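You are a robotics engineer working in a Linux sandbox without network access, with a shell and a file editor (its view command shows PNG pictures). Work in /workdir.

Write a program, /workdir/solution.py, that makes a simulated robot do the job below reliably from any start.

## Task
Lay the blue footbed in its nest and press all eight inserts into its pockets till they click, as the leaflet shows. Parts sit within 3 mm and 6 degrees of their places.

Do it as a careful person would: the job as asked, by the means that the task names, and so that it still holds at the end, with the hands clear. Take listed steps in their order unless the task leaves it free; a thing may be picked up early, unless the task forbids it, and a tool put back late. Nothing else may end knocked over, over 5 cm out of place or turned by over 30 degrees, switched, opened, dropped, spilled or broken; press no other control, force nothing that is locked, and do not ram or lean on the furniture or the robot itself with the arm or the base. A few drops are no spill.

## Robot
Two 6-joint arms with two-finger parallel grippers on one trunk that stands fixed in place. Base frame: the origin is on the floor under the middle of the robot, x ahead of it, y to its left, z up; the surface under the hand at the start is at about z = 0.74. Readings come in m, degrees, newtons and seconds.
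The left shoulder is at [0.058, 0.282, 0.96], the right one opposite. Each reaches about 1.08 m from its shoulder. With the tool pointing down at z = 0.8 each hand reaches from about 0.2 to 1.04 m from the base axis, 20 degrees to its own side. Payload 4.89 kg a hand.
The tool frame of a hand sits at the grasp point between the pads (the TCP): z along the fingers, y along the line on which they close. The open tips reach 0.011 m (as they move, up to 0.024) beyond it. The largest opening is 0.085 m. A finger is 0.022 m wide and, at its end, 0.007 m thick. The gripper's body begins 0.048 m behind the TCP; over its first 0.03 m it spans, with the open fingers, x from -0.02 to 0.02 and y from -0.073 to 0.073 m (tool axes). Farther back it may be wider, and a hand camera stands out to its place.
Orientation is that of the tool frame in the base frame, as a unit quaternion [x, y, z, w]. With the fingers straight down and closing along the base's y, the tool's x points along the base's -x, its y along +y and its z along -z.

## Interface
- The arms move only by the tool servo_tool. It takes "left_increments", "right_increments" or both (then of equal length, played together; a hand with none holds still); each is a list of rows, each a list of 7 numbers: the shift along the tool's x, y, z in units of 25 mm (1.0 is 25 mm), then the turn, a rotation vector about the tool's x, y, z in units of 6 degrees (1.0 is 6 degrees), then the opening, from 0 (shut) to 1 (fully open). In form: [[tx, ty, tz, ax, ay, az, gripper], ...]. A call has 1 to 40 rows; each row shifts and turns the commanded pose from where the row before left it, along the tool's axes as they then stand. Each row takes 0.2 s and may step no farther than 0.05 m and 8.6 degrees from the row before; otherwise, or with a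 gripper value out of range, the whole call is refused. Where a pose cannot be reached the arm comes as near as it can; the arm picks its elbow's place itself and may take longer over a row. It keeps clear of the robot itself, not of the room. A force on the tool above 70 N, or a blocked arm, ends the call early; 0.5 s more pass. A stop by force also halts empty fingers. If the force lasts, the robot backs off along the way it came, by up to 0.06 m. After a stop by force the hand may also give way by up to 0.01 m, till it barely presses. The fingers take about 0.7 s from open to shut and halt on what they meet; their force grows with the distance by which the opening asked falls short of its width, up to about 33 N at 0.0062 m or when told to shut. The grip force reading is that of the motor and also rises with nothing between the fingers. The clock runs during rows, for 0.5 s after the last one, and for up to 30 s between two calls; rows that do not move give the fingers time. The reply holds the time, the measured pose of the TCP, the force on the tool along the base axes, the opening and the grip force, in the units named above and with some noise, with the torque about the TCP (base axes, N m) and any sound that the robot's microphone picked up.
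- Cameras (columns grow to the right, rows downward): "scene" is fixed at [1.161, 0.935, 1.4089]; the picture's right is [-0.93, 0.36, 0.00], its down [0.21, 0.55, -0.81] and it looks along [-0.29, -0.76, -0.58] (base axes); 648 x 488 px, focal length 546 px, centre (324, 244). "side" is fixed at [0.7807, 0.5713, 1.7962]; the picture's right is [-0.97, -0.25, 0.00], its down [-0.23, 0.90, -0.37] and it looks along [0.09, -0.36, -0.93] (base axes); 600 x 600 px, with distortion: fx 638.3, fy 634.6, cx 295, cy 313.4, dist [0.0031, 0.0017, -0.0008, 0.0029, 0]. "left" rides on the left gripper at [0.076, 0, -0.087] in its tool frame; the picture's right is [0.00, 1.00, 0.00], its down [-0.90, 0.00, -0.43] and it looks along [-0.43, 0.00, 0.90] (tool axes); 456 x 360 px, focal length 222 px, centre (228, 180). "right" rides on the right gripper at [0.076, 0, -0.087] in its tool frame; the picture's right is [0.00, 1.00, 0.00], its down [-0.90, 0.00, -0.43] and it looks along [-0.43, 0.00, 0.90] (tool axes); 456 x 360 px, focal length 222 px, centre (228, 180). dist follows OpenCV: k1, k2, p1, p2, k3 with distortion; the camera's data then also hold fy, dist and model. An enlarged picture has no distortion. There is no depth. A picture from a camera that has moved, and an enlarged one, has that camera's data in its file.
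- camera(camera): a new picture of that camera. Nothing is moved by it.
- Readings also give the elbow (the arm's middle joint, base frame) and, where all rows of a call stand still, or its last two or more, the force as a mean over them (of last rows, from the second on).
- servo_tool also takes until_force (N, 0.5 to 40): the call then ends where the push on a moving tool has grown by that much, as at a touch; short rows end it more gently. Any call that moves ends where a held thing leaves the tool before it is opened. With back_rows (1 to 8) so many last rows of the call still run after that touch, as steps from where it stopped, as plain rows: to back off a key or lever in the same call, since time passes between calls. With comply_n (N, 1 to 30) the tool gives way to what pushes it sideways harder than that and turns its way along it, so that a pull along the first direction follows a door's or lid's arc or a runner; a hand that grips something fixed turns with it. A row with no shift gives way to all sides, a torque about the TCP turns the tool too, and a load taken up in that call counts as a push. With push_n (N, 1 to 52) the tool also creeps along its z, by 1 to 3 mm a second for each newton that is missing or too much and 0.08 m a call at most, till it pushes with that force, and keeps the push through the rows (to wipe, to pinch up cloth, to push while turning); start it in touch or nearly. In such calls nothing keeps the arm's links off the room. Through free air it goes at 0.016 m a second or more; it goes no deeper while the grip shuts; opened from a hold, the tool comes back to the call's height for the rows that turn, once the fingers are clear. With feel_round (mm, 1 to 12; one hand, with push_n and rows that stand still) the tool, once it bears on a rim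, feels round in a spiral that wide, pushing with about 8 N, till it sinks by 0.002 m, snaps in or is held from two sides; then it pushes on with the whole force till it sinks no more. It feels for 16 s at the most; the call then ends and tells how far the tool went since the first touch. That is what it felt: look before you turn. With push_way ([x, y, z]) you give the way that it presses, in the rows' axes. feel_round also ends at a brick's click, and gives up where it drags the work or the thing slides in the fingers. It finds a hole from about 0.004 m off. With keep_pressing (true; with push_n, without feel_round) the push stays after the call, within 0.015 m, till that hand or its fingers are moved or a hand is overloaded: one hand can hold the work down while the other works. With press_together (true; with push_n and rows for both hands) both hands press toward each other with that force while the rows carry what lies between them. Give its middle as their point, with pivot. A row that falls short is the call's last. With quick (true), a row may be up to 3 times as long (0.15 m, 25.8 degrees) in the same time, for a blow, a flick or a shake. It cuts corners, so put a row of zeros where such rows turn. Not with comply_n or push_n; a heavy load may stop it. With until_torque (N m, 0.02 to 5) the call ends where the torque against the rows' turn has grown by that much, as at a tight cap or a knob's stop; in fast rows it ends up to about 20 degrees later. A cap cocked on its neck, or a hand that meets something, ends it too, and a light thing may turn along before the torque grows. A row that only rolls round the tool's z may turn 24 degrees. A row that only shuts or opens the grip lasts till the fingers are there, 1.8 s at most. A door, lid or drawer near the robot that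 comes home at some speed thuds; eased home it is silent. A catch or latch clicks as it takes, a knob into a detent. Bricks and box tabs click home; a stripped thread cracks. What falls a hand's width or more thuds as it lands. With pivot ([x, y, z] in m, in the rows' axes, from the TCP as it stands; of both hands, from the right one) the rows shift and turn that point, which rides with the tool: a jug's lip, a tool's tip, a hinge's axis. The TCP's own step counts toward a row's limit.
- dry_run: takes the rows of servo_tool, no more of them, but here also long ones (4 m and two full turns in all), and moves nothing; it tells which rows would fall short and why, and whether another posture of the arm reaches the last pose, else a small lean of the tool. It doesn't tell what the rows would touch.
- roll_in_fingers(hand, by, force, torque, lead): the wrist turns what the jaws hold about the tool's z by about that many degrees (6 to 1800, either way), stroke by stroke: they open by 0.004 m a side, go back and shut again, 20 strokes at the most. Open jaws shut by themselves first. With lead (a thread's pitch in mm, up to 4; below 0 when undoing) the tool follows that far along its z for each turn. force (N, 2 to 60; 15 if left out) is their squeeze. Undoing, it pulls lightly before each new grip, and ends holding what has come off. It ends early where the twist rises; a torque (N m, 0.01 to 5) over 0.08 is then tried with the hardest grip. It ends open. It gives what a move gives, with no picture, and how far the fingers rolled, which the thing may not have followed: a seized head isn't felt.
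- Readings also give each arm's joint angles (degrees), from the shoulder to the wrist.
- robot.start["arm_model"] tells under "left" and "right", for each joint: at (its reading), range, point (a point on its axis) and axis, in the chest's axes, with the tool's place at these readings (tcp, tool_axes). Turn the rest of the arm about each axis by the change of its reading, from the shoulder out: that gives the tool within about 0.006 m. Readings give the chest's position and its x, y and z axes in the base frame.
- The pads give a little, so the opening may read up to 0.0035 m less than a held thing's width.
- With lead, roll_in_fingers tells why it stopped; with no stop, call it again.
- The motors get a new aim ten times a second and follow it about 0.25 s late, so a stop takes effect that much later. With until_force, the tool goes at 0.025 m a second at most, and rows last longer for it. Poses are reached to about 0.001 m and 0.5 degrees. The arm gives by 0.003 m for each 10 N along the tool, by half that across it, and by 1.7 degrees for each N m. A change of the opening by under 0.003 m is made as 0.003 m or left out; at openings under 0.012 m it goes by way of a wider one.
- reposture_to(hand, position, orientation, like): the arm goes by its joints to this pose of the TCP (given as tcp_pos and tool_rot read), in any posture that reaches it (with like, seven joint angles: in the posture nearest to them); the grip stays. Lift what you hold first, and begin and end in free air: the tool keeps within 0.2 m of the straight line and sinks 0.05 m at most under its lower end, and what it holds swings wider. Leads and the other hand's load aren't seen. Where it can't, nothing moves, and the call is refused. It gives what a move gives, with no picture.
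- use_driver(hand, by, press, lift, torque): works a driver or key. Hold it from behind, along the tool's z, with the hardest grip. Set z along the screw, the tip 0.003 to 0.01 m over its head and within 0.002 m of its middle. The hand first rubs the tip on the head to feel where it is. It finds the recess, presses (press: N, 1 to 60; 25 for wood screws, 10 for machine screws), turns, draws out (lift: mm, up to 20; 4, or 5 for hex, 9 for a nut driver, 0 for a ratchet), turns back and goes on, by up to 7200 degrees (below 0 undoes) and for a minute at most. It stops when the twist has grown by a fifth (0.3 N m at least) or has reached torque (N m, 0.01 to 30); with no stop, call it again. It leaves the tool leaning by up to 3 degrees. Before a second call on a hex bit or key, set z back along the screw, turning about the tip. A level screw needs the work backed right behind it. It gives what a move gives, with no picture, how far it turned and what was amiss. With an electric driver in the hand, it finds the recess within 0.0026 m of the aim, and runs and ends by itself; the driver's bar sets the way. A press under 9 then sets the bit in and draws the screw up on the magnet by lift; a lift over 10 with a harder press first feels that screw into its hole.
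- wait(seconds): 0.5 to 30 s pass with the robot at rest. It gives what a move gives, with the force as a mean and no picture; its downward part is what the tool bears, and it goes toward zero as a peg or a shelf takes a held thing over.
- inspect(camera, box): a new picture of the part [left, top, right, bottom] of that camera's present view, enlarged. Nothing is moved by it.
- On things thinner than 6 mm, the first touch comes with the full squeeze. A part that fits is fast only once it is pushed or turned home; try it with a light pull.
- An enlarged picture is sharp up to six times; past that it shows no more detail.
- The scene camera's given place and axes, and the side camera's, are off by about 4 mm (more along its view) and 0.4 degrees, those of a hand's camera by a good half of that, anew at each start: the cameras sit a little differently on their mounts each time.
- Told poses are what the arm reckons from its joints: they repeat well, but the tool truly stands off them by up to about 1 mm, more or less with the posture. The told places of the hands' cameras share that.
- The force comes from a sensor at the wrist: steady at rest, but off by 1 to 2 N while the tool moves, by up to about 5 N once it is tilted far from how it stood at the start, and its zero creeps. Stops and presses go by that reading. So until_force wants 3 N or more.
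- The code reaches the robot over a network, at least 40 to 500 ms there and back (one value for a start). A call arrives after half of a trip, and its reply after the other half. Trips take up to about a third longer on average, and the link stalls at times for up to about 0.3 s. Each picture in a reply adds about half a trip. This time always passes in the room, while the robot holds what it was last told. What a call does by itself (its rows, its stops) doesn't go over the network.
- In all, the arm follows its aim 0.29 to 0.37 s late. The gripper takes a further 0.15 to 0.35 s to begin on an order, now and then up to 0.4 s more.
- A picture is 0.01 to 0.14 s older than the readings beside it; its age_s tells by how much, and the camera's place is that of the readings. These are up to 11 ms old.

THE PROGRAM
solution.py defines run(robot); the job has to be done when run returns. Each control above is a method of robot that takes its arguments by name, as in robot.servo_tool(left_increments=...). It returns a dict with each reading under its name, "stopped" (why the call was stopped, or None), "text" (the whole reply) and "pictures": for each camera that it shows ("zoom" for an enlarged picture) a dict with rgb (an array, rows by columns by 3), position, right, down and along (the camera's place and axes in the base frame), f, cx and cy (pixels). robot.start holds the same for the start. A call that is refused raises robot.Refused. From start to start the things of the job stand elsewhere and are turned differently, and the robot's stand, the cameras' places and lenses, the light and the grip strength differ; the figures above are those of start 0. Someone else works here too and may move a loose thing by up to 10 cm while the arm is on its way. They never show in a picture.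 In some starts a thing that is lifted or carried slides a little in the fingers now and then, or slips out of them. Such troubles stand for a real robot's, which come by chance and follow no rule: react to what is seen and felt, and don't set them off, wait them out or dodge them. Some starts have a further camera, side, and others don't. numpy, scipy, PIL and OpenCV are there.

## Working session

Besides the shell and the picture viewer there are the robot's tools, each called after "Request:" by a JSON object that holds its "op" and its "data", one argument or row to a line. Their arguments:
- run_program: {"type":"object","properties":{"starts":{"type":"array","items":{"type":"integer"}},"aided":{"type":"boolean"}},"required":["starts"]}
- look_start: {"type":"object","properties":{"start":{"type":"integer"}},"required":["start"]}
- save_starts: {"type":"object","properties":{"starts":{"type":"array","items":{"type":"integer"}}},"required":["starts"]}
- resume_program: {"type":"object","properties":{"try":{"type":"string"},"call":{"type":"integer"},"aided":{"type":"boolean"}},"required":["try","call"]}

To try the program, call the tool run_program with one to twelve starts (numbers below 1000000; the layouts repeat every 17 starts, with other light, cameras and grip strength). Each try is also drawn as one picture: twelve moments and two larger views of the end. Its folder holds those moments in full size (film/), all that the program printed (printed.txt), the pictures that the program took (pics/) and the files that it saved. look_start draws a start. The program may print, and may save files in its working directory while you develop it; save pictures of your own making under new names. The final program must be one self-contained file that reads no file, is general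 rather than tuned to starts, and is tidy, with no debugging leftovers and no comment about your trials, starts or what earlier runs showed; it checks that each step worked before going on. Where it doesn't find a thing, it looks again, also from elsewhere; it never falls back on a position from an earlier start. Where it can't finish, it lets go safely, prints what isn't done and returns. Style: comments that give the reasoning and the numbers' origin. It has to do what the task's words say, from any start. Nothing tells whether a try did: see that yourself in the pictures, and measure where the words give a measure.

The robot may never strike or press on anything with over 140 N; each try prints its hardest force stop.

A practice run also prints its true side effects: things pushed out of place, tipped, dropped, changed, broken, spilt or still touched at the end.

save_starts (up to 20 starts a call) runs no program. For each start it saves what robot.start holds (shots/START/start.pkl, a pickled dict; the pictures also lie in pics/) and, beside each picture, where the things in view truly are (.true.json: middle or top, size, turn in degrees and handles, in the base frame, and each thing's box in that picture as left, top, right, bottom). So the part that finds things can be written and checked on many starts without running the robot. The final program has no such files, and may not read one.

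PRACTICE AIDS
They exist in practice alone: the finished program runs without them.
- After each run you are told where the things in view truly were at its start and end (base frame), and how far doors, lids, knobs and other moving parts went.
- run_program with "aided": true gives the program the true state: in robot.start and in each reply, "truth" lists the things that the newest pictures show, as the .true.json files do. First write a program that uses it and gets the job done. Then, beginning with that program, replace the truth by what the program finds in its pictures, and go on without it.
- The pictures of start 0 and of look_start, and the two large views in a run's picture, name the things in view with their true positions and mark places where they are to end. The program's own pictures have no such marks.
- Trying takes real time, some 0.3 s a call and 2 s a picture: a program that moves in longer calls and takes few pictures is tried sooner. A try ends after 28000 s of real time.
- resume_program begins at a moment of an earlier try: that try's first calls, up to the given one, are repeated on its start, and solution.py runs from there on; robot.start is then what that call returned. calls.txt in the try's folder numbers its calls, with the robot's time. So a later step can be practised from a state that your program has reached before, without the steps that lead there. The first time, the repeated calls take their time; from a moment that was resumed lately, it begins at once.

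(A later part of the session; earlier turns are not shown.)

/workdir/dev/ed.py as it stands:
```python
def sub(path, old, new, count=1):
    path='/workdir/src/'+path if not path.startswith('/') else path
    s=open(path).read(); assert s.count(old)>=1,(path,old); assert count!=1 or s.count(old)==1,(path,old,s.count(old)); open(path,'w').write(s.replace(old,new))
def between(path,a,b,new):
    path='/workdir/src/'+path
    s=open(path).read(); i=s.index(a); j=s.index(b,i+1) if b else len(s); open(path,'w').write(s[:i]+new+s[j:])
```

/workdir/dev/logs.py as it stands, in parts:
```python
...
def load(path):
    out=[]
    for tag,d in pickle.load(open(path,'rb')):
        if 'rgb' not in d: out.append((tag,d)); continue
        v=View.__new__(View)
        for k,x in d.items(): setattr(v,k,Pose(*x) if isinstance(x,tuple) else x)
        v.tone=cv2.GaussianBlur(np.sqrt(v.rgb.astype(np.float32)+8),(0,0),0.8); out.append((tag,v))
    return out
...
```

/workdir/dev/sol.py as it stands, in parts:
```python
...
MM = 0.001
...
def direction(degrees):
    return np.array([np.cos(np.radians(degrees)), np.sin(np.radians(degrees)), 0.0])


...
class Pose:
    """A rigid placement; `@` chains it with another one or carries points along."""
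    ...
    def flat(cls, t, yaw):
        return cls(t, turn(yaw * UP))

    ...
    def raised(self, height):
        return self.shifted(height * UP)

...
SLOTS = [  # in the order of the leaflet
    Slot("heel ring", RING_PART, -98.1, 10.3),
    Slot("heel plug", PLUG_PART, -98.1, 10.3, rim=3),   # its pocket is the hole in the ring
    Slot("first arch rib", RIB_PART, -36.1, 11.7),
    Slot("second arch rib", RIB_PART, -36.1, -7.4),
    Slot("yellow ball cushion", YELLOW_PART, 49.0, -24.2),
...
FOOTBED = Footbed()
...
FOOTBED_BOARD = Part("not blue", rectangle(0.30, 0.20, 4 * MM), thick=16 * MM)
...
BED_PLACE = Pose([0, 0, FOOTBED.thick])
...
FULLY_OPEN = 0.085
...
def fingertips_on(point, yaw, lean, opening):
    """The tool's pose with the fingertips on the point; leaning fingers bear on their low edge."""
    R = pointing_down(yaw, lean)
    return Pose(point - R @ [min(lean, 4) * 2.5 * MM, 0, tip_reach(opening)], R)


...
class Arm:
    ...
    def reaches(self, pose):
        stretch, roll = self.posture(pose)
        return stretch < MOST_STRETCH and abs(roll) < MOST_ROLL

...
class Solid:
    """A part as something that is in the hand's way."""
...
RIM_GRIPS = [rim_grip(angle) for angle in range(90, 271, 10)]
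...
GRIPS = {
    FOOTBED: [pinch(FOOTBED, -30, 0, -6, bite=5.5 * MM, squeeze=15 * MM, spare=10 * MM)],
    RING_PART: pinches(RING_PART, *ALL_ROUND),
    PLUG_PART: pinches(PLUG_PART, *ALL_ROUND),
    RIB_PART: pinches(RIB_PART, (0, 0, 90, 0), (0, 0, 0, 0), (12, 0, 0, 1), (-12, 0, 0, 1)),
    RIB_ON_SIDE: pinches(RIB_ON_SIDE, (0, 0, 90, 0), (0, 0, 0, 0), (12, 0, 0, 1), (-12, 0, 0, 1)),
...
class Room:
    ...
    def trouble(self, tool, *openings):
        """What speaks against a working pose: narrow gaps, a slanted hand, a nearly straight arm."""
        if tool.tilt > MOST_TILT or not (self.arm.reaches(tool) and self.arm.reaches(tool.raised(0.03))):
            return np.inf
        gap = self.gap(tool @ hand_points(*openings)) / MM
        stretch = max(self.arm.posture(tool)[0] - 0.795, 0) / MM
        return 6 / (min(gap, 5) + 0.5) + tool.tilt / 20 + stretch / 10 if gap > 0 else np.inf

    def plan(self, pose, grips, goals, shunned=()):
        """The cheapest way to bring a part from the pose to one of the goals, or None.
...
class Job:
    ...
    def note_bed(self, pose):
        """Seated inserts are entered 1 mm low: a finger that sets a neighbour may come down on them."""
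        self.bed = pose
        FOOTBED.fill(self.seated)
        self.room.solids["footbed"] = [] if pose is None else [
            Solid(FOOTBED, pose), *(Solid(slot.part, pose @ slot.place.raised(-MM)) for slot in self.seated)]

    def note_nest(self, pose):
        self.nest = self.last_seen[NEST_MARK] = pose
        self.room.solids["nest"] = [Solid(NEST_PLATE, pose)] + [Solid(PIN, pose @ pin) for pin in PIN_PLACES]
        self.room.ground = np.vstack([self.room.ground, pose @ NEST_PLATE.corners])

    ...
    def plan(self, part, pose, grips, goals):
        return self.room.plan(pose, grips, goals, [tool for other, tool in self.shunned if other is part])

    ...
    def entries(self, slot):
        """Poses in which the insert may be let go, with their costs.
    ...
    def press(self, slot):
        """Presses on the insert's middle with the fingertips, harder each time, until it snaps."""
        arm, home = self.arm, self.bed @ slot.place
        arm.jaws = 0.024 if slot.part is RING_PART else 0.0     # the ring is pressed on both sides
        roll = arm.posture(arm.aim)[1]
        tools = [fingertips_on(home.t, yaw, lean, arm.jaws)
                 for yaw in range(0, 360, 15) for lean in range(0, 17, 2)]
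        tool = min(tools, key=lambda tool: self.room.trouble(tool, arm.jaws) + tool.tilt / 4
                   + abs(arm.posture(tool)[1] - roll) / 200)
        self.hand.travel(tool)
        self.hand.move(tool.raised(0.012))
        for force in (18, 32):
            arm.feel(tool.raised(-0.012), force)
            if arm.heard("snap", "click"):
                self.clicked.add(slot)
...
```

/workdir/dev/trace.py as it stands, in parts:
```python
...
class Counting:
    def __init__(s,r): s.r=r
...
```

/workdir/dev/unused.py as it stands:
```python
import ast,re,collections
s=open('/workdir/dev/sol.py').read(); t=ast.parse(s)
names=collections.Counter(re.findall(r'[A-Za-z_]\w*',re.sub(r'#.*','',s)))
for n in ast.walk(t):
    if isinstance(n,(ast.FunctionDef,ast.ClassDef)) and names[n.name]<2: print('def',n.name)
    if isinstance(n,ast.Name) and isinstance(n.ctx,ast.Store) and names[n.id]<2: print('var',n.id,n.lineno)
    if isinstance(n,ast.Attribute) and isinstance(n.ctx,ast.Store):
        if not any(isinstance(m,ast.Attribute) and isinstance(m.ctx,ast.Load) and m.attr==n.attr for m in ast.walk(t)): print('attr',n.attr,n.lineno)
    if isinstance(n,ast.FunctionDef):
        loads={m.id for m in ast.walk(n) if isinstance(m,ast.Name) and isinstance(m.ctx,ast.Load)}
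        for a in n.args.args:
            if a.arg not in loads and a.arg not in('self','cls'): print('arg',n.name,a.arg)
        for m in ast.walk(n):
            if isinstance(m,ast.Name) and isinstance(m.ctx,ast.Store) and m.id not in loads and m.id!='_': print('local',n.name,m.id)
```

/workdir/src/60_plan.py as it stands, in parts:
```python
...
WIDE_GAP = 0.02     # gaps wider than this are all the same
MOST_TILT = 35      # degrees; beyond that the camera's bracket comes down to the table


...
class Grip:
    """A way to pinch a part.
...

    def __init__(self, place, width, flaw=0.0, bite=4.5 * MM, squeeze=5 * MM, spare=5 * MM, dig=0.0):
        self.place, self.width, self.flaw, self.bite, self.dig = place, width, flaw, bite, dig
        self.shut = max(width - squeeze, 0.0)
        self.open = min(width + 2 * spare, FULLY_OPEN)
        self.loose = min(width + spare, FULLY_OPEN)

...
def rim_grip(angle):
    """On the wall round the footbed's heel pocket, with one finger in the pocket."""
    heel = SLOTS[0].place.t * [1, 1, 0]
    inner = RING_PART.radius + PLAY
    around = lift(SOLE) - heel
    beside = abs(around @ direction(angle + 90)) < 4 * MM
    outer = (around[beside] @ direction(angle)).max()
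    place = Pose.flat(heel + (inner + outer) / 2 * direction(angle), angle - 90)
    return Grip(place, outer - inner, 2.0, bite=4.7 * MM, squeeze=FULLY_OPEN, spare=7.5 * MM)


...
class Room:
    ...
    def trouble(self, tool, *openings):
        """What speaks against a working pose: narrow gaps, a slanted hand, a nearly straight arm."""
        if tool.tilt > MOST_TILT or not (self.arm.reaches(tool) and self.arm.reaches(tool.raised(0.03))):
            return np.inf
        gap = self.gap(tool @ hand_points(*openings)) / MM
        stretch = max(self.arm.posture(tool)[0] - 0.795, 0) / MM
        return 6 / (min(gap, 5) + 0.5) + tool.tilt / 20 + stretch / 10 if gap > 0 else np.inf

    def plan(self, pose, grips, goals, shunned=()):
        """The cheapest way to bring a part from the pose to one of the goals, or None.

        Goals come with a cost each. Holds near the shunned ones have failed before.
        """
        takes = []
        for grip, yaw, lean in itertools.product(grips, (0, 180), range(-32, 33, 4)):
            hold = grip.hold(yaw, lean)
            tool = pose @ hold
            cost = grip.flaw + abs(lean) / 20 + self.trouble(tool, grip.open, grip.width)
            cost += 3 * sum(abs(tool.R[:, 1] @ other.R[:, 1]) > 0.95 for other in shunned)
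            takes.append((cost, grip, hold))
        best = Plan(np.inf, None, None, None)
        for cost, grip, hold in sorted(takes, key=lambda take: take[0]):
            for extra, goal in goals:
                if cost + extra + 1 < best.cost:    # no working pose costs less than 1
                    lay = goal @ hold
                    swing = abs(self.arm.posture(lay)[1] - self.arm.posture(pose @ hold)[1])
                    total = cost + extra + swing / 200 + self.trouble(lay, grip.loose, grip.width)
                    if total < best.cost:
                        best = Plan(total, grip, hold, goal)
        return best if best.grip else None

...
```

```bash
cd /workdir/dev && cat > t20.py <<'EOF'
from sol import *
import pickle,types,sys
start=pickle.load(open('/workdir/shots/0/start.pkl','rb'))
robot=types.SimpleNamespace(start=start)
for far in (0.93,0.96,0.98,1.0,1.02):
    line=[]
    for yaw in range(-180,180,30):
        job=Job(robot); job.room.table=.74; b=job.arm.base
        d=direction(-5); best=None
        for r in np.arange(1.1,.7,-.002):
            nest=Pose.flat([*(b+r*d)[:2],.752],yaw)
            if max(np.linalg.norm((nest@s.place.t-b)[:2]) for s in SLOTS)<=far: break
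        job.note_nest(nest); bad=''
        place=Pose.flat([.8,.5,.749],yaw); ok=any(job.room.plan(Pose.flat([.8,.55,.749],yaw+k),GRIPS[FOOTBED],[(0,nest@BED_PLACE)]) for k in (0,30,-30))
        if not ok: bad+='F'
        for i,slot in enumerate(SLOTS):
            job.note_bed(nest@BED_PLACE)
            p=None
            for k in (0,90,180,270,45,135):
                p=p or job.plan(slot.part,Pose.flat([.7,0,.748+slot.part.thick],k),GRIPS[slot.part],job.entries(slot))
            if not p: bad+=str(i)
            home=job.bed@slot.place; jaws=.024 if i==0 else 0.
            if min(job.room.trouble(fingertips_on(home.t,y,l,jaws),jaws) for y in range(0,360,15) for l in range(0,17,2))==np.inf: bad+='p%d'%i
            job.seated.append(slot)
        line.append(f'{yaw}:{bad or "-"}')
    print(far,*line,flush=True)
EOF
time python3 t20.py
```

```text
0.93 -180:- -150:- -120:- -90:- -60:- -30:- 0:- 30:- 60:- 90:- 120:- 150:-
0.96 -180:- -150:- -120:- -90:F -60:- -30:- 0:- 30:- 60:- 90:F 120:- 150:-
0.98 -180:p0p1 -150:p0p1 -120:p0p1 -90:Fp7 -60:p7 -30:p7 0:p6 30:p6 60:p6 90:Fp4 120:p0p1 150:p0p1
1.0 -180:p0p1 -150:p0p1 -120:p0p1 -90:Fp5p7 -60:p7 -30:p6p7 0:p6p7 30:p6 60:p6 90:Fp0p1p3p4p6 120:p0p1 150:p0p1
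1.02 -180:p0p1 -150:p0p1 -120:p0p1p2 -90:Fp0p1p2p5p7 -60:p5p6p7 -30:p6p7 0:p6p7 30:p46p6p7 60:p4p6p7 90:Fp0p1p2p3p4p6 120:Fp0p1p2p3 150:p0p1
real	7m1.047s
user	6m54.303s
sys	0m0.151s
```

```bash
cd /workdir/dev && python3 - <<'EOF'
from ed import *
sub('80_job.py','for yaw in range(0, 360, 15) for lean in range(0, 17, 2)]','for yaw in range(0, 360, 15) for lean in range(0, 33, 2)]')
EOF
cd .. && dev/build.sh dev/trace.py && cd dev && cat > t21.py <<'EOF'
from sol import *
import pickle,types,sys,glob,json
start=pickle.load(open('/workdir/shots/0/start.pkl','rb'))
robot=types.SimpleNamespace(start=start)
for y in (.32,.42,.53):
  for yaw in (-10,-30,-50,-70,-80):
    job=Job(robot); job.room.table=.74; last=None
    for x in np.arange(1.10,1.26,.01):
        pose=Pose.flat([x,y,.765],yaw)
        job.room.solids['b']=[Solid(FOOTBED_BOARD,pose.raised(-FOOTBED.thick))]
        if not job.room.plan(pose,RIM_GRIPS,[(0,Pose.flat([.85,.45,.749],yaw+k)) for k in (0,30,-30)]): break
        last=x
    print(y,yaw,last and round(last,2),end=' | ',flush=True)
  print()
EOF
time python3 t21.py
```

```text
0.32 -10 1.19 | 0.32 -30 1.18 | 0.32 -50 1.15 | 0.32 -70 1.12 | 0.32 -80 1.1 | 
0.42 -10 1.19 | 0.42 -30 1.18 | 0.42 -50 1.15 | 0.42 -70 1.12 | 0.42 -80 1.1 | 
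0.53 -10 1.19 | 0.53 -30 1.16 | 0.53 -50 1.14 | 0.53 -70 1.1 | 0.53 -80 None | 
real	0m12.365s
user	0m12.024s
sys	0m0.161s
```

```bash
cd /workdir/dev && python3 - <<'EOF'
from ed import *
sub('60_plan.py','''MOST_TILT = 35      # degrees; beyond that the camera's bracket comes down to the table
''','''USUAL_LEAN = 32     # degrees at most; at 45 the camera's bracket is as low as the fingertips
''')
sub('60_plan.py','''    def __init__(self, place, width, flaw=0.0, bite=4.5 * MM, squeeze=5 * MM, spare=5 * MM, dig=0.0):
        self.place, self.width, self.flaw, self.bite, self.dig = place, width, flaw, bite, dig
''','''    def __init__(self, place, width, flaw=0.0, bite=4.5 * MM, squeeze=5 * MM, spare=5 * MM, dig=0.0,
                 most_lean=USUAL_LEAN):
        self.place, self.width, self.flaw = place, width, flaw
        self.bite, self.dig, self.most_lean = bite, dig, most_lean
''')
sub('60_plan.py','squeeze=FULLY_OPEN, spare=7.5 * MM)','squeeze=FULLY_OPEN, spare=7.5 * MM, most_lean=44)')
sub('60_plan.py','''        if tool.tilt > MOST_TILT or not (self.arm.reaches(tool) and self.arm.reaches(tool.raised(0.03))):
''','''        if not (self.arm.reaches(tool) and self.arm.reaches(tool.raised(0.03))):
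''')
sub('60_plan.py','''        takes = []
        for grip, yaw, lean in itertools.product(grips, (0, 180), range(-32, 33, 4)):
            hold = grip.hold(yaw, lean)
            tool = pose @ hold
            cost = grip.flaw + abs(lean) / 20 + self.trouble(tool, grip.open, grip.width)
            cost += 3 * sum(abs(tool.R[:, 1] @ other.R[:, 1]) > 0.95 for other in shunned)
            takes.append((cost, grip, hold))
''','''        def trouble(tool, grip, opening):
            return self.trouble(tool, opening, grip.width) if tool.tilt < grip.most_lean + 3 else np.inf

        takes = []
        for grip, yaw in itertools.product(grips, (0, 180)):
            for lean in range(-grip.most_lean, grip.most_lean + 1, 4):
                hold = grip.hold(yaw, lean)
                tool = pose @ hold
                cost = grip.flaw + trouble(tool, grip, grip.open) + abs(lean) / 20
                cost += max(abs(lean) - USUAL_LEAN, 0)
                cost += 3 * sum(abs(tool.R[:, 1] @ other.R[:, 1]) > 0.95 for other in shunned)
                takes.append((cost, grip, hold))
''')
sub('60_plan.py','self.trouble(lay, grip.loose, grip.width)','trouble(lay, grip, grip.loose)')
EOF
cd .. && cat > dev/steep.py <<'EOF'

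# ---- dev: force steep rim grips, stop after the footbed
_hold=Grip.hold; ST={}
def hold(s,yaw,lean):
    if s.most_lean==44 and abs(lean)!=ST['lean']: return Pose([5,5,5])
    return _hold(s,yaw,lean)
Grip.hold=hold
_ns2=Job.next_step
def _n2(s):
    ST['lean']=44 if int(s.robot.start['left_tcp_pos'][0]*1e4)%3 else 40
    n,st=_ns2(s)
    return (None,None) if n and 'press' in n else (n,st)
Job.next_step=_n2
EOF
dev/build.sh dev/trace.py dev/steep.py; awk 'length>110' src/*.py; cd dev; python3 t21.py
```

```text
0.32 -10 1.22 | 0.32 -30 1.21 | 0.32 -50 1.18 | 0.32 -70 1.15 | 0.32 -80 1.13 | 
0.42 -10 1.22 | 0.42 -30 1.2 | 0.42 -50 1.18 | 0.42 -70 1.15 | 0.42 -80 1.13 | 
0.53 -10 1.21 | 0.53 -30 1.19 | 0.53 -50 1.16 | 0.53 -70 1.13 | 0.53 -80 1.11 | 
```

Request:
{"op": "run_program", "data": {
  "starts": [229,226,225,239,232,236]
}}

```text
start 229: the program ran to its end; ended at 169 s after 60 calls; force stops 0; side effects: none; picture: runs/029_start229/film.png
truly, at the start (base frame, m): footbed nest middle [0.843, 0.211, 0.751], turned -65.0 degrees; blue footbed middle [1.119, 0.366, 0.76], turned -63.0 degrees; heel ring middle [0.669, -0.03, 0.752], turned -136.0 degrees; arch rib middle [0.628, 0.16, 0.744], turned 120.0 degrees; arch rib middle [0.766, 0.082, 0.746], turned 112.0 degrees; green ball cushion middle [0.769, -0.134, 0.752], turned -128.0 degrees; yellow ball cushion middle [0.781, -0.022, 0.752], turned -142.0 degrees; purple toe cushion middle [0.719, -0.082, 0.752], turned -131.0 degrees; pink toe cushion middle [0.864, -0.05, 0.752], turned 80.0 degrees; heel plug middle [0.661, 0.023, 0.754], turned 128.0 degrees; yellow cloth middle [0.621, -0.237, 0.756], its own corners [[0.586, -0.209, 0.759], [0.526, -0.306,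 0.741], [0.622, -0.171, 0.751], [0.695, -0.212, 0.745]], 23% lying open; cushion board middle [0.735, -0.036, 0.744], turned -136.0 degrees
truly, at the end (base frame, m): footbed nest middle [0.843, 0.211, 0.751], turned -65.0 degrees; blue footbed middle [0.843, 0.211, 0.756], turned -65.0 degrees; heel ring middle [0.669, -0.03, 0.752], turned -136.0 degrees; arch rib middle [0.628, 0.16, 0.744], turned 120.0 degrees; arch rib middle [0.766, 0.082, 0.746], turned 112.0 degrees; green ball cushion middle [0.769, -0.134, 0.752], turned -128.0 degrees; yellow ball cushion middle [0.781, -0.022, 0.752], turned -142.0 degrees; purple toe cushion middle [0.719, -0.082, 0.752], turned -131.0 degrees; pink toe cushion middle [0.864, -0.05, 0.752], turned 80.0 degrees; heel plug middle [0.661, 0.023, 0.754], turned 128.0 degrees; cushion board middle [0.735, -0.036, 0.744], turned -136.0 degrees; yellow cloth middle [0.621, -0.237, 0.756], its own corners [[0.586, -0.209, 0.759], [0.526, -0.306, 0.741], [0.622, -0.171, 0.751], [0.695, -0.212, 0.745]], 23% lying open
The footbed lies in its nest with all eight inserts clicked home.

start 226: the program ran to its end; ended at 214 s after 78 calls; force stops 0; side effects: none; picture: runs/029_start226/film.png
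truly, at the start (base frame, m): footbed nest middle [0.865, 0.193, 0.751], turned -32.0 degrees; blue footbed middle [1.088, 0.335, 0.76], turned -69.0 degrees; heel ring middle [0.665, -0.033, 0.752], turned -135.0 degrees; arch rib middle [0.681, 0.099, 0.751], turned 134.0 degrees; arch rib middle [0.623, 0.008, 0.752], turned -138.0 degrees; green ball cushion middle [0.793, -0.169, 0.75], turned 175.0 degrees; yellow ball cushion middle [0.769, -0.04, 0.752], turned -120.0 degrees; purple toe cushion middle [0.716, -0.083, 0.752], turned -130.0 degrees; pink toe cushion middle [0.822, -0.087, 0.752], turned 88.0 degrees; heel plug middle [0.725, 0.028, 0.754], turned -135.0 degrees; yellow cloth middle [0.621, -0.237, 0.756], its own corners [[0.586, -0.209, 0.759], [0.526, -0.306, 0.741], [0.622, -0.171, 0.751], [0.695, -0.212, 0.745]], 23% lying open; cushion board middle [0.73, -0.037, 0.744], turned -135.0 degrees
truly, at the end (base frame, m): footbed nest middle [0.865, 0.193, 0.751], turned -32.0 degrees; blue footbed middle [0.865, 0.194, 0.756], turned -33.0 degrees; heel ring middle [0.665, -0.033, 0.752], turned -135.0 degrees; arch rib middle [0.681, 0.099, 0.751], turned 134.0 degrees; arch rib middle [0.623, 0.008, 0.752], turned -138.0 degrees; green ball cushion middle [0.793, -0.169, 0.75], turned 175.0 degrees; yellow ball cushion middle [0.769, -0.04, 0.752], turned -120.0 degrees; purple toe cushion middle [0.716, -0.083, 0.752], turned -130.0 degrees; pink toe cushion middle [0.822, -0.087, 0.752], turned 88.0 degrees; heel plug middle [0.725, 0.028, 0.754], turned -135.0 degrees; cushion board middle [0.73, -0.037, 0.744], turned -135.0 degrees; yellow cloth middle [0.621, -0.237, 0.756], its own corners [[0.586, -0.209, 0.759], [0.526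, -0.306, 0.741], [0.622, -0.171, 0.751], [0.695, -0.212, 0.745]], 23% lying open
To lay the footbed in its nest: its place in the fingers can't be made out.
The footbed lies in its nest with all eight inserts clicked home.

start 225: the program ran to its end; ended at 170 s after 59 calls; force stops 0; side effects: none; picture: runs/029_start225/film.png
truly, at the start (base frame, m): footbed nest middle [0.861, 0.284, 0.751], turned -135.0 degrees; blue footbed middle [1.116, 0.471, 0.76], turned -57.0 degrees; heel ring middle [0.656, 0.099, 0.752], turned 49.0 degrees; arch rib middle [0.683, 0.266, 0.744], turned -58.0 degrees; arch rib middle [0.571, 0.128, 0.751], turned 8.0 degrees; green ball cushion middle [0.722, -0.022, 0.752], turned -128.0 degrees; yellow ball cushion middle [0.741, 0.083, 0.752], turned -141.0 degrees; purple toe cushion middle [0.68, 0.023, 0.752], turned -130.0 degrees; pink toe cushion middle [0.792, 0.033, 0.752], turned -144.0 degrees; heel plug middle [0.73, 0.166, 0.749], turned 149.0 degrees; yellow cloth middle [0.585, -0.131, 0.756], its own corners [[0.551, -0.103, 0.759], [0.491, -0.2, 0.741], [0.587, -0.065, 0.751], [0.66, -0.106, 0.745]], 23% lying open; cushion board middle [0.695, 0.069, 0.744], turned -135.0 degrees
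truly, at the end (base frame, m): footbed nest middle [0.861, 0.284, 0.751], turned -135.0 degrees; blue footbed middle [0.861, 0.284, 0.756], turned -135.0 degrees; heel ring middle [0.656, 0.099, 0.752], turned 49.0 degrees; arch rib middle [0.683, 0.266, 0.744], turned -58.0 degrees; arch rib middle [0.571, 0.128, 0.751], turned 8.0 degrees; green ball cushion middle [0.722, -0.022, 0.752], turned -128.0 degrees; yellow ball cushion middle [0.741, 0.083, 0.752], turned -141.0 degrees; purple toe cushion middle [0.68, 0.023, 0.752], turned -130.0 degrees; pink toe cushion middle [0.792, 0.033, 0.752], turned -144.0 degrees; heel plug middle [0.73, 0.166, 0.749], turned 149.0 degrees; cushion board middle [0.695, 0.069, 0.744], turned -135.0 degrees; yellow cloth middle [0.585, -0.131, 0.756], its own corners [[0.551, -0.103, 0.759], [0.491, -0.2, 0.741], [0.587, -0.065, 0.751], [0.66, -0.106, 0.745]], 23% lying open
The footbed lies in its nest with all eight inserts clicked home.

start 239: the program ran to its end; ended at 164 s after 59 calls; force stops 0; side effects: none; picture: runs/029_start239/film.png
truly, at the start (base frame, m): footbed nest middle [0.778, 0.281, 0.751], turned 140.0 degrees; blue footbed middle [1.079, 0.482, 0.76], turned -68.0 degrees; heel ring middle [0.646, 0.1, 0.752], turned -156.0 degrees; arch rib middle [0.644, 0.214, 0.75], turned 124.0 degrees; arch rib middle [0.588, 0.114, 0.752], turned -138.0 degrees; green ball cushion middle [0.733, -0.039, 0.752], turned -37.0 degrees; yellow ball cushion middle [0.744, 0.109, 0.752], turned 14.0 degrees; purple toe cushion middle [0.68, 0.023, 0.752], turned -130.0 degrees; pink toe cushion middle [0.818, 0.06, 0.752], turned 45.0 degrees; heel plug middle [0.779, 0.02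, 0.754], turned -173.0 degrees; yellow cloth middle [0.585, -0.131, 0.756], its own corners [[0.551, -0.103, 0.759], [0.491, -0.2, 0.741], [0.587, -0.065, 0.751], [0.66, -0.106, 0.745]], 23% lying open; cushion board middle [0.695, 0.069, 0.744], turned -135.0 degrees
truly, at the end (base frame, m): footbed nest middle [0.778, 0.281, 0.751], turned 140.0 degrees; blue footbed middle [0.778, 0.282, 0.756], turned 140.0 degrees; heel ring middle [0.646, 0.1, 0.752], turned -156.0 degrees; arch rib middle [0.644, 0.214, 0.75], turned 124.0 degrees; arch rib middle [0.588, 0.114, 0.752], turned -138.0 degrees; green ball cushion middle [0.733, -0.039, 0.752], turned -37.0 degrees; yellow ball cushion middle [0.744, 0.109, 0.752], turned 14.0 degrees; purple toe cushion middle [0.68, 0.023, 0.752], turned -130.0 degrees; pink toe cushion middle [0.818, 0.06, 0.752], turned 45.0 degrees; heel plug middle [0.779, 0.02, 0.754], turned -173.0 degrees; cushion board middle [0.695, 0.069, 0.744], turned -135.0 degrees; yellow cloth middle [0.585, -0.131, 0.756], its own corners [[0.551, -0.103, 0.759], [0.491, -0.2, 0.741], [0.587, -0.065, 0.751], [0.66, -0.106, 0.745]], 23% lying open
The footbed lies in its nest with all eight inserts clicked home.

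start 232: the program ran to its end; ended at 173 s after 59 calls; force stops 0; side effects: none; picture: runs/029_start232/film.png
truly, at the start (base frame, m): footbed nest middle [0.877, 0.236, 0.751], turned 139.0 degrees; blue footbed middle [1.108, 0.376, 0.76], turned -59.0 degrees; heel ring middle [0.665, -0.033, 0.752], turned -135.0 degrees; arch rib middle [0.758, 0.159, 0.744], turned -113.0 degrees; arch rib middle [0.623, 0.008, 0.752], turned -138.0 degrees; green ball cushion middle [0.791, -0.124, 0.752], turned 108.0 degrees; yellow ball cushion middle [0.757, -0.011, 0.752], turned 52.0 degrees; purple toe cushion middle [0.716, -0.083, 0.752], turned -130.0 degrees; pink toe cushion middle [0.855, -0.039, 0.752], turned -160.0 degrees; heel plug middle [0.708, 0.019, 0.754], turned -35.0 degrees; yellow cloth middle [0.621, -0.237, 0.756], its own corners [[0.586, -0.209, 0.759], [0.526, -0.306, 0.741], [0.622, -0.171, 0.751], [0.695, -0.212, 0.745]], 23% lying open; cushion board middle [0.73, -0.037, 0.744], turned -135.0 degrees
truly, at the end (base frame, m): footbed nest middle [0.877, 0.236, 0.751], turned 139.0 degrees; blue footbed middle [0.878, 0.236, 0.756], turned 139.0 degrees; heel ring middle [0.665, -0.033, 0.752], turned -135.0 degrees; arch rib middle [0.758, 0.159, 0.744], turned -113.0 degrees; arch rib middle [0.623, 0.008, 0.752], turned -138.0 degrees; green ball cushion middle [0.791, -0.124, 0.752], turned 108.0 degrees; yellow ball cushion middle [0.757, -0.011, 0.752], turned 52.0 degrees; purple toe cushion middle [0.716, -0.083, 0.752], turned -130.0 degrees; pink toe cushion middle [0.855, -0.039, 0.752], turned -160.0 degrees; heel plug middle [0.708, 0.019, 0.754], turned -35.0 degrees; cushion board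 middle [0.73, -0.037, 0.744], turned -135.0 degrees; yellow cloth middle [0.621, -0.237, 0.756], its own corners [[0.586, -0.209, 0.759], [0.526, -0.306, 0.741], [0.622, -0.171, 0.751], [0.695, -0.212, 0.745]], 23% lying open
The footbed lies in its nest with all eight inserts clicked home.

start 236: the program ran to its end; ended at 191 s after 60 calls; force stops 0; side effects: none; picture: runs/029_start236/film.png
truly, at the start (base frame, m): footbed nest middle [0.912, 0.313, 0.751], turned -134.0 degrees; blue footbed middle [1.118, 0.516, 0.76], turned -46.0 degrees; heel ring middle [0.665, 0.109, 0.752], turned -135.0 degrees; arch rib middle [0.657, 0.261, 0.744], turned -134.0 degrees; arch rib middle [0.622, 0.187, 0.75], turned 89.0 degrees; green ball cushion middle [0.79, -0.023, 0.751], turned -16.0 degrees; yellow ball cushion middle [0.798, 0.121, 0.752], turned -127.0 degrees; purple toe cushion middle [0.716, 0.058, 0.752], turned -130.0 degrees; pink toe cushion middle [0.866, 0.098, 0.751], turned -159.0 degrees; heel plug middle [0.698, 0.142, 0.754], turned 76.0 degrees; yellow cloth middle [0.621, -0.096, 0.756], its own corners [[0.586, -0.068, 0.759], [0.526, -0.165, 0.741], [0.622, -0.03, 0.751], [0.695, -0.07, 0.745]], 23% lying open; cushion board middle [0.73, 0.104, 0.744], turned -135.0 degrees
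truly, at the end (base frame, m): footbed nest middle [0.912, 0.313, 0.751], turned -134.0 degrees; blue footbed middle [0.912, 0.313, 0.756], turned -134.0 degrees; heel ring middle [0.665, 0.109, 0.752], turned -135.0 degrees; arch rib middle [0.657, 0.261, 0.744], turned -134.0 degrees; arch rib middle [0.622, 0.187, 0.75], turned 89.0 degrees; green ball cushion middle [0.79, -0.023, 0.751], turned -16.0 degrees; yellow ball cushion middle [0.798, 0.121, 0.752], turned -127.0 degrees; purple toe cushion middle [0.716, 0.058, 0.752], turned -130.0 degrees; pink toe cushion middle [0.866, 0.098, 0.751], turned -159.0 degrees; heel plug middle [0.698, 0.142, 0.754], turned 76.0 degrees; cushion board middle [0.73, 0.104, 0.744], turned -135.0 degrees; yellow cloth middle [0.621, -0.096, 0.756], its own corners [[0.586, -0.068, 0.759], [0.526, -0.165, 0.741], [0.622, -0.03, 0.751], [0.695, -0.07, 0.745]], 23% lying open
The footbed lies in its nest with all eight inserts clicked home.
```

```bash
cd /workdir && for s in 229 226 225 239 232 236; do echo "-- $s"; grep "plan\|feel 4\|took\|lowered" runs/029_start$s/trace.txt | head -4 | cut -c1-150; done; sed -n '/ took/,$p' runs/029_start226/trace.txt | cut -c1-170 | head -32
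```

```text
-- 229
[24 v11]  plan 30 ('cost 28.0 w 18.4 bite 4.7', 'take', '(1059.1 479.6 783.5 y-152.5 t44.0)', 'goal', '(900.0 400.0 749.1 y-62.5 t0.0)')
[28 v12]   feel 4 False d(0.07 -0.49 -0.30 | -0.3 -0.0 -0.4) F[1.3, -0.5, 1.2] op 33.2 gf 0.1
[30 v12]  took d(1.15 0.27 0.11 | 0.1 -0.1 0.3) 0.82 F[1.3, -0.6, -1.0] op 12.7 gf 39.7
[33 v12]   lowered short 4.01 pre [-0.1  -0.63 -0.29] goal (900.0 400.0 748.1 y-62.5 t0.0)
-- 226
[24 v11]  plan 30 ('cost 22.6 w 18.4 bite 4.7', 'take', '(1043.7 454.9 783.7 y-159.2 t40.0)', 'goal', '(860.0 420.0 748.6 y-69.2 t0.0)')
[28 v12]   feel 4 False d(0.11 -0.07 -0.23 | -0.1 -0.1 -0.0) F[-0.2, 1.1, 0.8] op 33.5 gf 0.1
[30 v12]  took d(-0.16 0.31 -0.02 | 0.0 -0.0 0.1) 0.87 F[0.0, 1.4, 0.0] op 13.2 gf 34.1
[33 v12]   lowered short 1.40 pre [-0.36 -0.13 -0.6 ] goal (860.0 420.0 747.6 y-69.2 t0.0)
-- 225
[24 v11]  plan 30 ('cost 23.3 w 18.4 bite 4.7', 'take', '(1047.1 578.7 784.4 y-146.7 t40.0)', 'goal', '(840.0 560.0 749.3 y-71.7 t0.0)')
[28 v12]   feel 4 False d(-0.17 -0.01 0.32 | 0.0 -0.1 -0.0) F[-0.6, 0.5, -1.3] op 33.1 gf 0.2
[30 v12]  took d(-0.18 0.05 -0.02 | -0.0 -0.0 0.1) 0.86 F[-0.7, 0.4, -2.2] op 14.0 gf 21.2
[33 v12]   lowered short 0.75 pre [-0.22  0.13 -0.45] goal (840.0 560.0 748.3 y-71.7 t0.0)
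-- 239
[24 v11]  plan 30 ('cost 22.4 w 18.1 bite 4.7', 'take', '(1029.3 596.4 783.7 y-148.3 t40.0)', 'goal', '(860.0 460.0 748.6 y-68.3 t0.0)')
[28 v12]   feel 4 False d(-0.24 -0.26 0.27 | -0.2 -0.0 0.3) F[-2.4, -2.7, 0.3] op 33.1 gf 0.0
[30 v12]  took d(-0.47 0.03 -0.06 | -0.1 0.1 -0.1) 0.87 F[-3.1, -2.3, -0.7] op 12.5 gf 38.5
[33 v12]   lowered short 1.61 pre [-0.85 -0.18 -0.5 ] goal (860.0 460.0 747.6 y-68.3 t0.0)
-- 232
[24 v11]  plan 30 ('cost 29.2 w 18.1 bite 4.7', 'take', '(1037.7 480.2 782.5 y-138.8 t44.0)', 'goal', '(880.0 520.0 748.1 y-118.8 t0.0)')
[28 v12]   feel 4 False d(0.14 0.18 0.46 | -0.1 -0.3 0.2) F[-0.6, -0.2, 0.6] op 32.8 gf 0.1
[30 v12]  took d(1.71 0.44 0.08 | 0.1 -0.1 0.6) 0.81 F[-0.5, -0.4, -0.6] op 13.6 gf 25.0
[33 v12]   lowered short 2.12 pre [-0.32 -0.45  0.24] goal (880.0 520.0 747.1 y-118.8 t0.0)
-- 236
[24 v11]  plan 30 ('cost 23.2 w 18.4 bite 4.7', 'take', '(1030.4 610.9 784.1 y-136.3 t40.0)', 'goal', '(840.0 560.0 749.0 y-61.3 t0.0)')
[28 v12]   feel 4 False d(0.17 -0.10 0.13 | 0.0 0.1 -0.1) F[-0.4, -0.2, 0.3] op 33.1 gf 0.2
[30 v12]  took d(0.96 0.83 0.12 | 0.1 -0.1 0.4) 0.77 F[-0.4, -0.5, -1.3] op 13.3 gf 30.8
[33 v12]   lowered short 2.27 pre [-0.03 -0.25 -0.06] goal (840.0 560.0 748.0 y-61.3 t0.0)
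[30 v12]  took d(-0.16 0.31 -0.02 | 0.0 -0.0 0.1) 0.87 F[0.0, 1.4, 0.0] op 13.2 gf 34.1
[33 v12]   feel 3.0 True d(-0.26 -0.03 1.00 | -0.1 -0.3 0.1) F[0.3, 0.8, 1.3] op 12.7 gf 34.0
[33 v12]   lowered short 1.40 pre [-0.36 -0.13 -0.6 ] goal (860.0 420.0 747.6 y-69.2 t0.0)
[34 v12]   jaws 25.9 F[0.1, 1.2, 0.6] op 25.9 gf 0.0 d(-0.36 -0.03 -0.03 | -0.1 -0.3 0.1)
[35 v12] == lay the footbed in its nest t 114.2
[39 v14]  exact blue (848.8 421.2 748.7 y-74.2 t0.2) FOOTBED  0.86
[39 v14]  levelled d(-0.01 -0.04 -0.13 | 0.1 0.2 0.0) 0.86
[39 v14]  in nest False d(1.05 0.12 12.01 | -0.0 0.0 0.4) 0.03
[43 v15]   feel 4 False d(-0.42 0.17 -0.21 | -0.2 -0.2 0.0) F[0.4, 0.2, -0.6] op 85.3 gf 0.1
[44 v15]   jaws 59.6 F[-1.2, 0.5, 5.2] op 62.1 gf 6.5 d(-0.22 -0.13 2.49 | -0.1 0.1 -0.2)
[45 v15]  took d(-0.03 0.34 -0.04 | 0.1 0.0 0.1) 0.92 F[0.5, 0.5, -1.0] op 62.4 gf 6.7
[46 v15]   astray d(-0.25 1.61 0.39 | 0.3 0.1 1.0)
[47 v16] !! SETBACK its place in the fingers can't be made out
[47 v16] == lay the footbed in its nest t 144.3
[48 v16]   astray d(2.64 -0.64 -1.78 | -0.0 -0.0 -0.9)
[51 v16]   feel 3.0 True d(0.14 -0.54 2.00 | -0.4 0.0 -0.3) F[0.8, 0.4, 0.6] op 62.1 gf 6.3
[51 v16]   lowered short 2.20 pre [ 0.04 -0.34  0.5 ] goal (848.8 421.5 747.5 y-74.0 t0.1)
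[52 v16]   jaws 84.6 F[0.2, 0.5, 0.0] op 85.3 gf 0.0 d(0.14 -0.54 0.04 | -0.4 0.0 -0.3)
[55 v16]   astray d(1.02 1.23 -0.28 | -0.3 0.1 -0.1)
[58 v18]  exact blue (851.5 416.2 748.6 y-70.2 t0.2) FOOTBED  0.88
[58 v18]  levelled d(0.01 -0.01 -0.08 | -0.0 0.2 0.0) 0.88
[58 v18]  in nest False d(0.83 -0.57 12.01 | -0.0 -0.0 0.3) 0.06
[62 v19]   feel 4 False d(-0.28 -0.48 0.41 | -0.2 -0.0 -0.0) F[0.8, 0.3, -0.4] op 85.3 gf 0.1
[63 v19]   jaws 59.6 F[0.1, -1.5, 3.3] op 62.1 gf 6.4 d(0.12 -0.68 2.61 | -0.4 -0.3 -0.1)
[64 v19]  took d(-0.39 0.16 0.05 | 0.1 0.0 0.1) 0.92 F[0.4, 0.5, -1.2] op 62.1 gf 7.4
[65 v19]   astray d(-0.79 -0.77 0.98 | -0.2 0.0 -0.2)
[66 v20]  in hand d(-0.18 -0.14 -0.00 | -0.1 0.4 -0.6) [0.9  0.9  0.9  0.9  0.82 0.82 0.69 0.7  0.58 0.59 0.9  0.9  0.9  0.91
 0.91 0.91 0.85 0.85 0.84 0.79 0.78 0.71 0.7  0.7  0.64] F[0.7, 0.6, -1.3] op 62.1 gf 7.9
[66 v20]   markfit d(-0.24 0.08 0.00 | -0.0 0.0 -0.1) 0.99
[68 v21]  in hand d(-0.10 -0.03 0.12 | -0.0 -0.6 -0.1) [0.91 0.91 0.91 0.91 0.83 0.83 0.7  0.7  0.57 0.58 0.91 0.91 0.91 0.92
 0.92 0.92 0.86 0.86 0.86 0.79 0.78 0.72 0.71 0.71 0.7 ] F[0.3, 0.4, -0.5] op 62.1 gf 6.8
[70 v21]   feel 3.0 True d(0.12 0.42 1.04 | 0.2 -0.2 0.0) F[0.7, 0.6, 0.0] op 62.1 gf 7.5
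```

```bash
cd /workdir && cat dev/build.sh && dev/build.sh && wc -l solution.py src/*.py && python3 dev/unused.py; awk 'length>110' src/*.py | head; grep -n -i -E "start [0-9]|trial|earlier run|debug|TODO|pickle|open\(|imwrite|truth" solution.py
```

```text
#!/bin/sh
# usage: build.sh [dev tail ...]
cd /workdir; cat src/[0-9]*.py > dev/sol.py; cat dev/sol.py "$@" > solution.py; python3 -m py_compile solution.py
  1801 solution.py
    13 src/00_head.py
   138 src/10_geometry.py
   144 src/20_parts.py
   129 src/30_arm.py
   208 src/40_vision.py
   224 src/50_search.py
   213 src/60_plan.py
   178 src/70_hand.py
   554 src/80_job.py
  3602 total
def __matmul__
```

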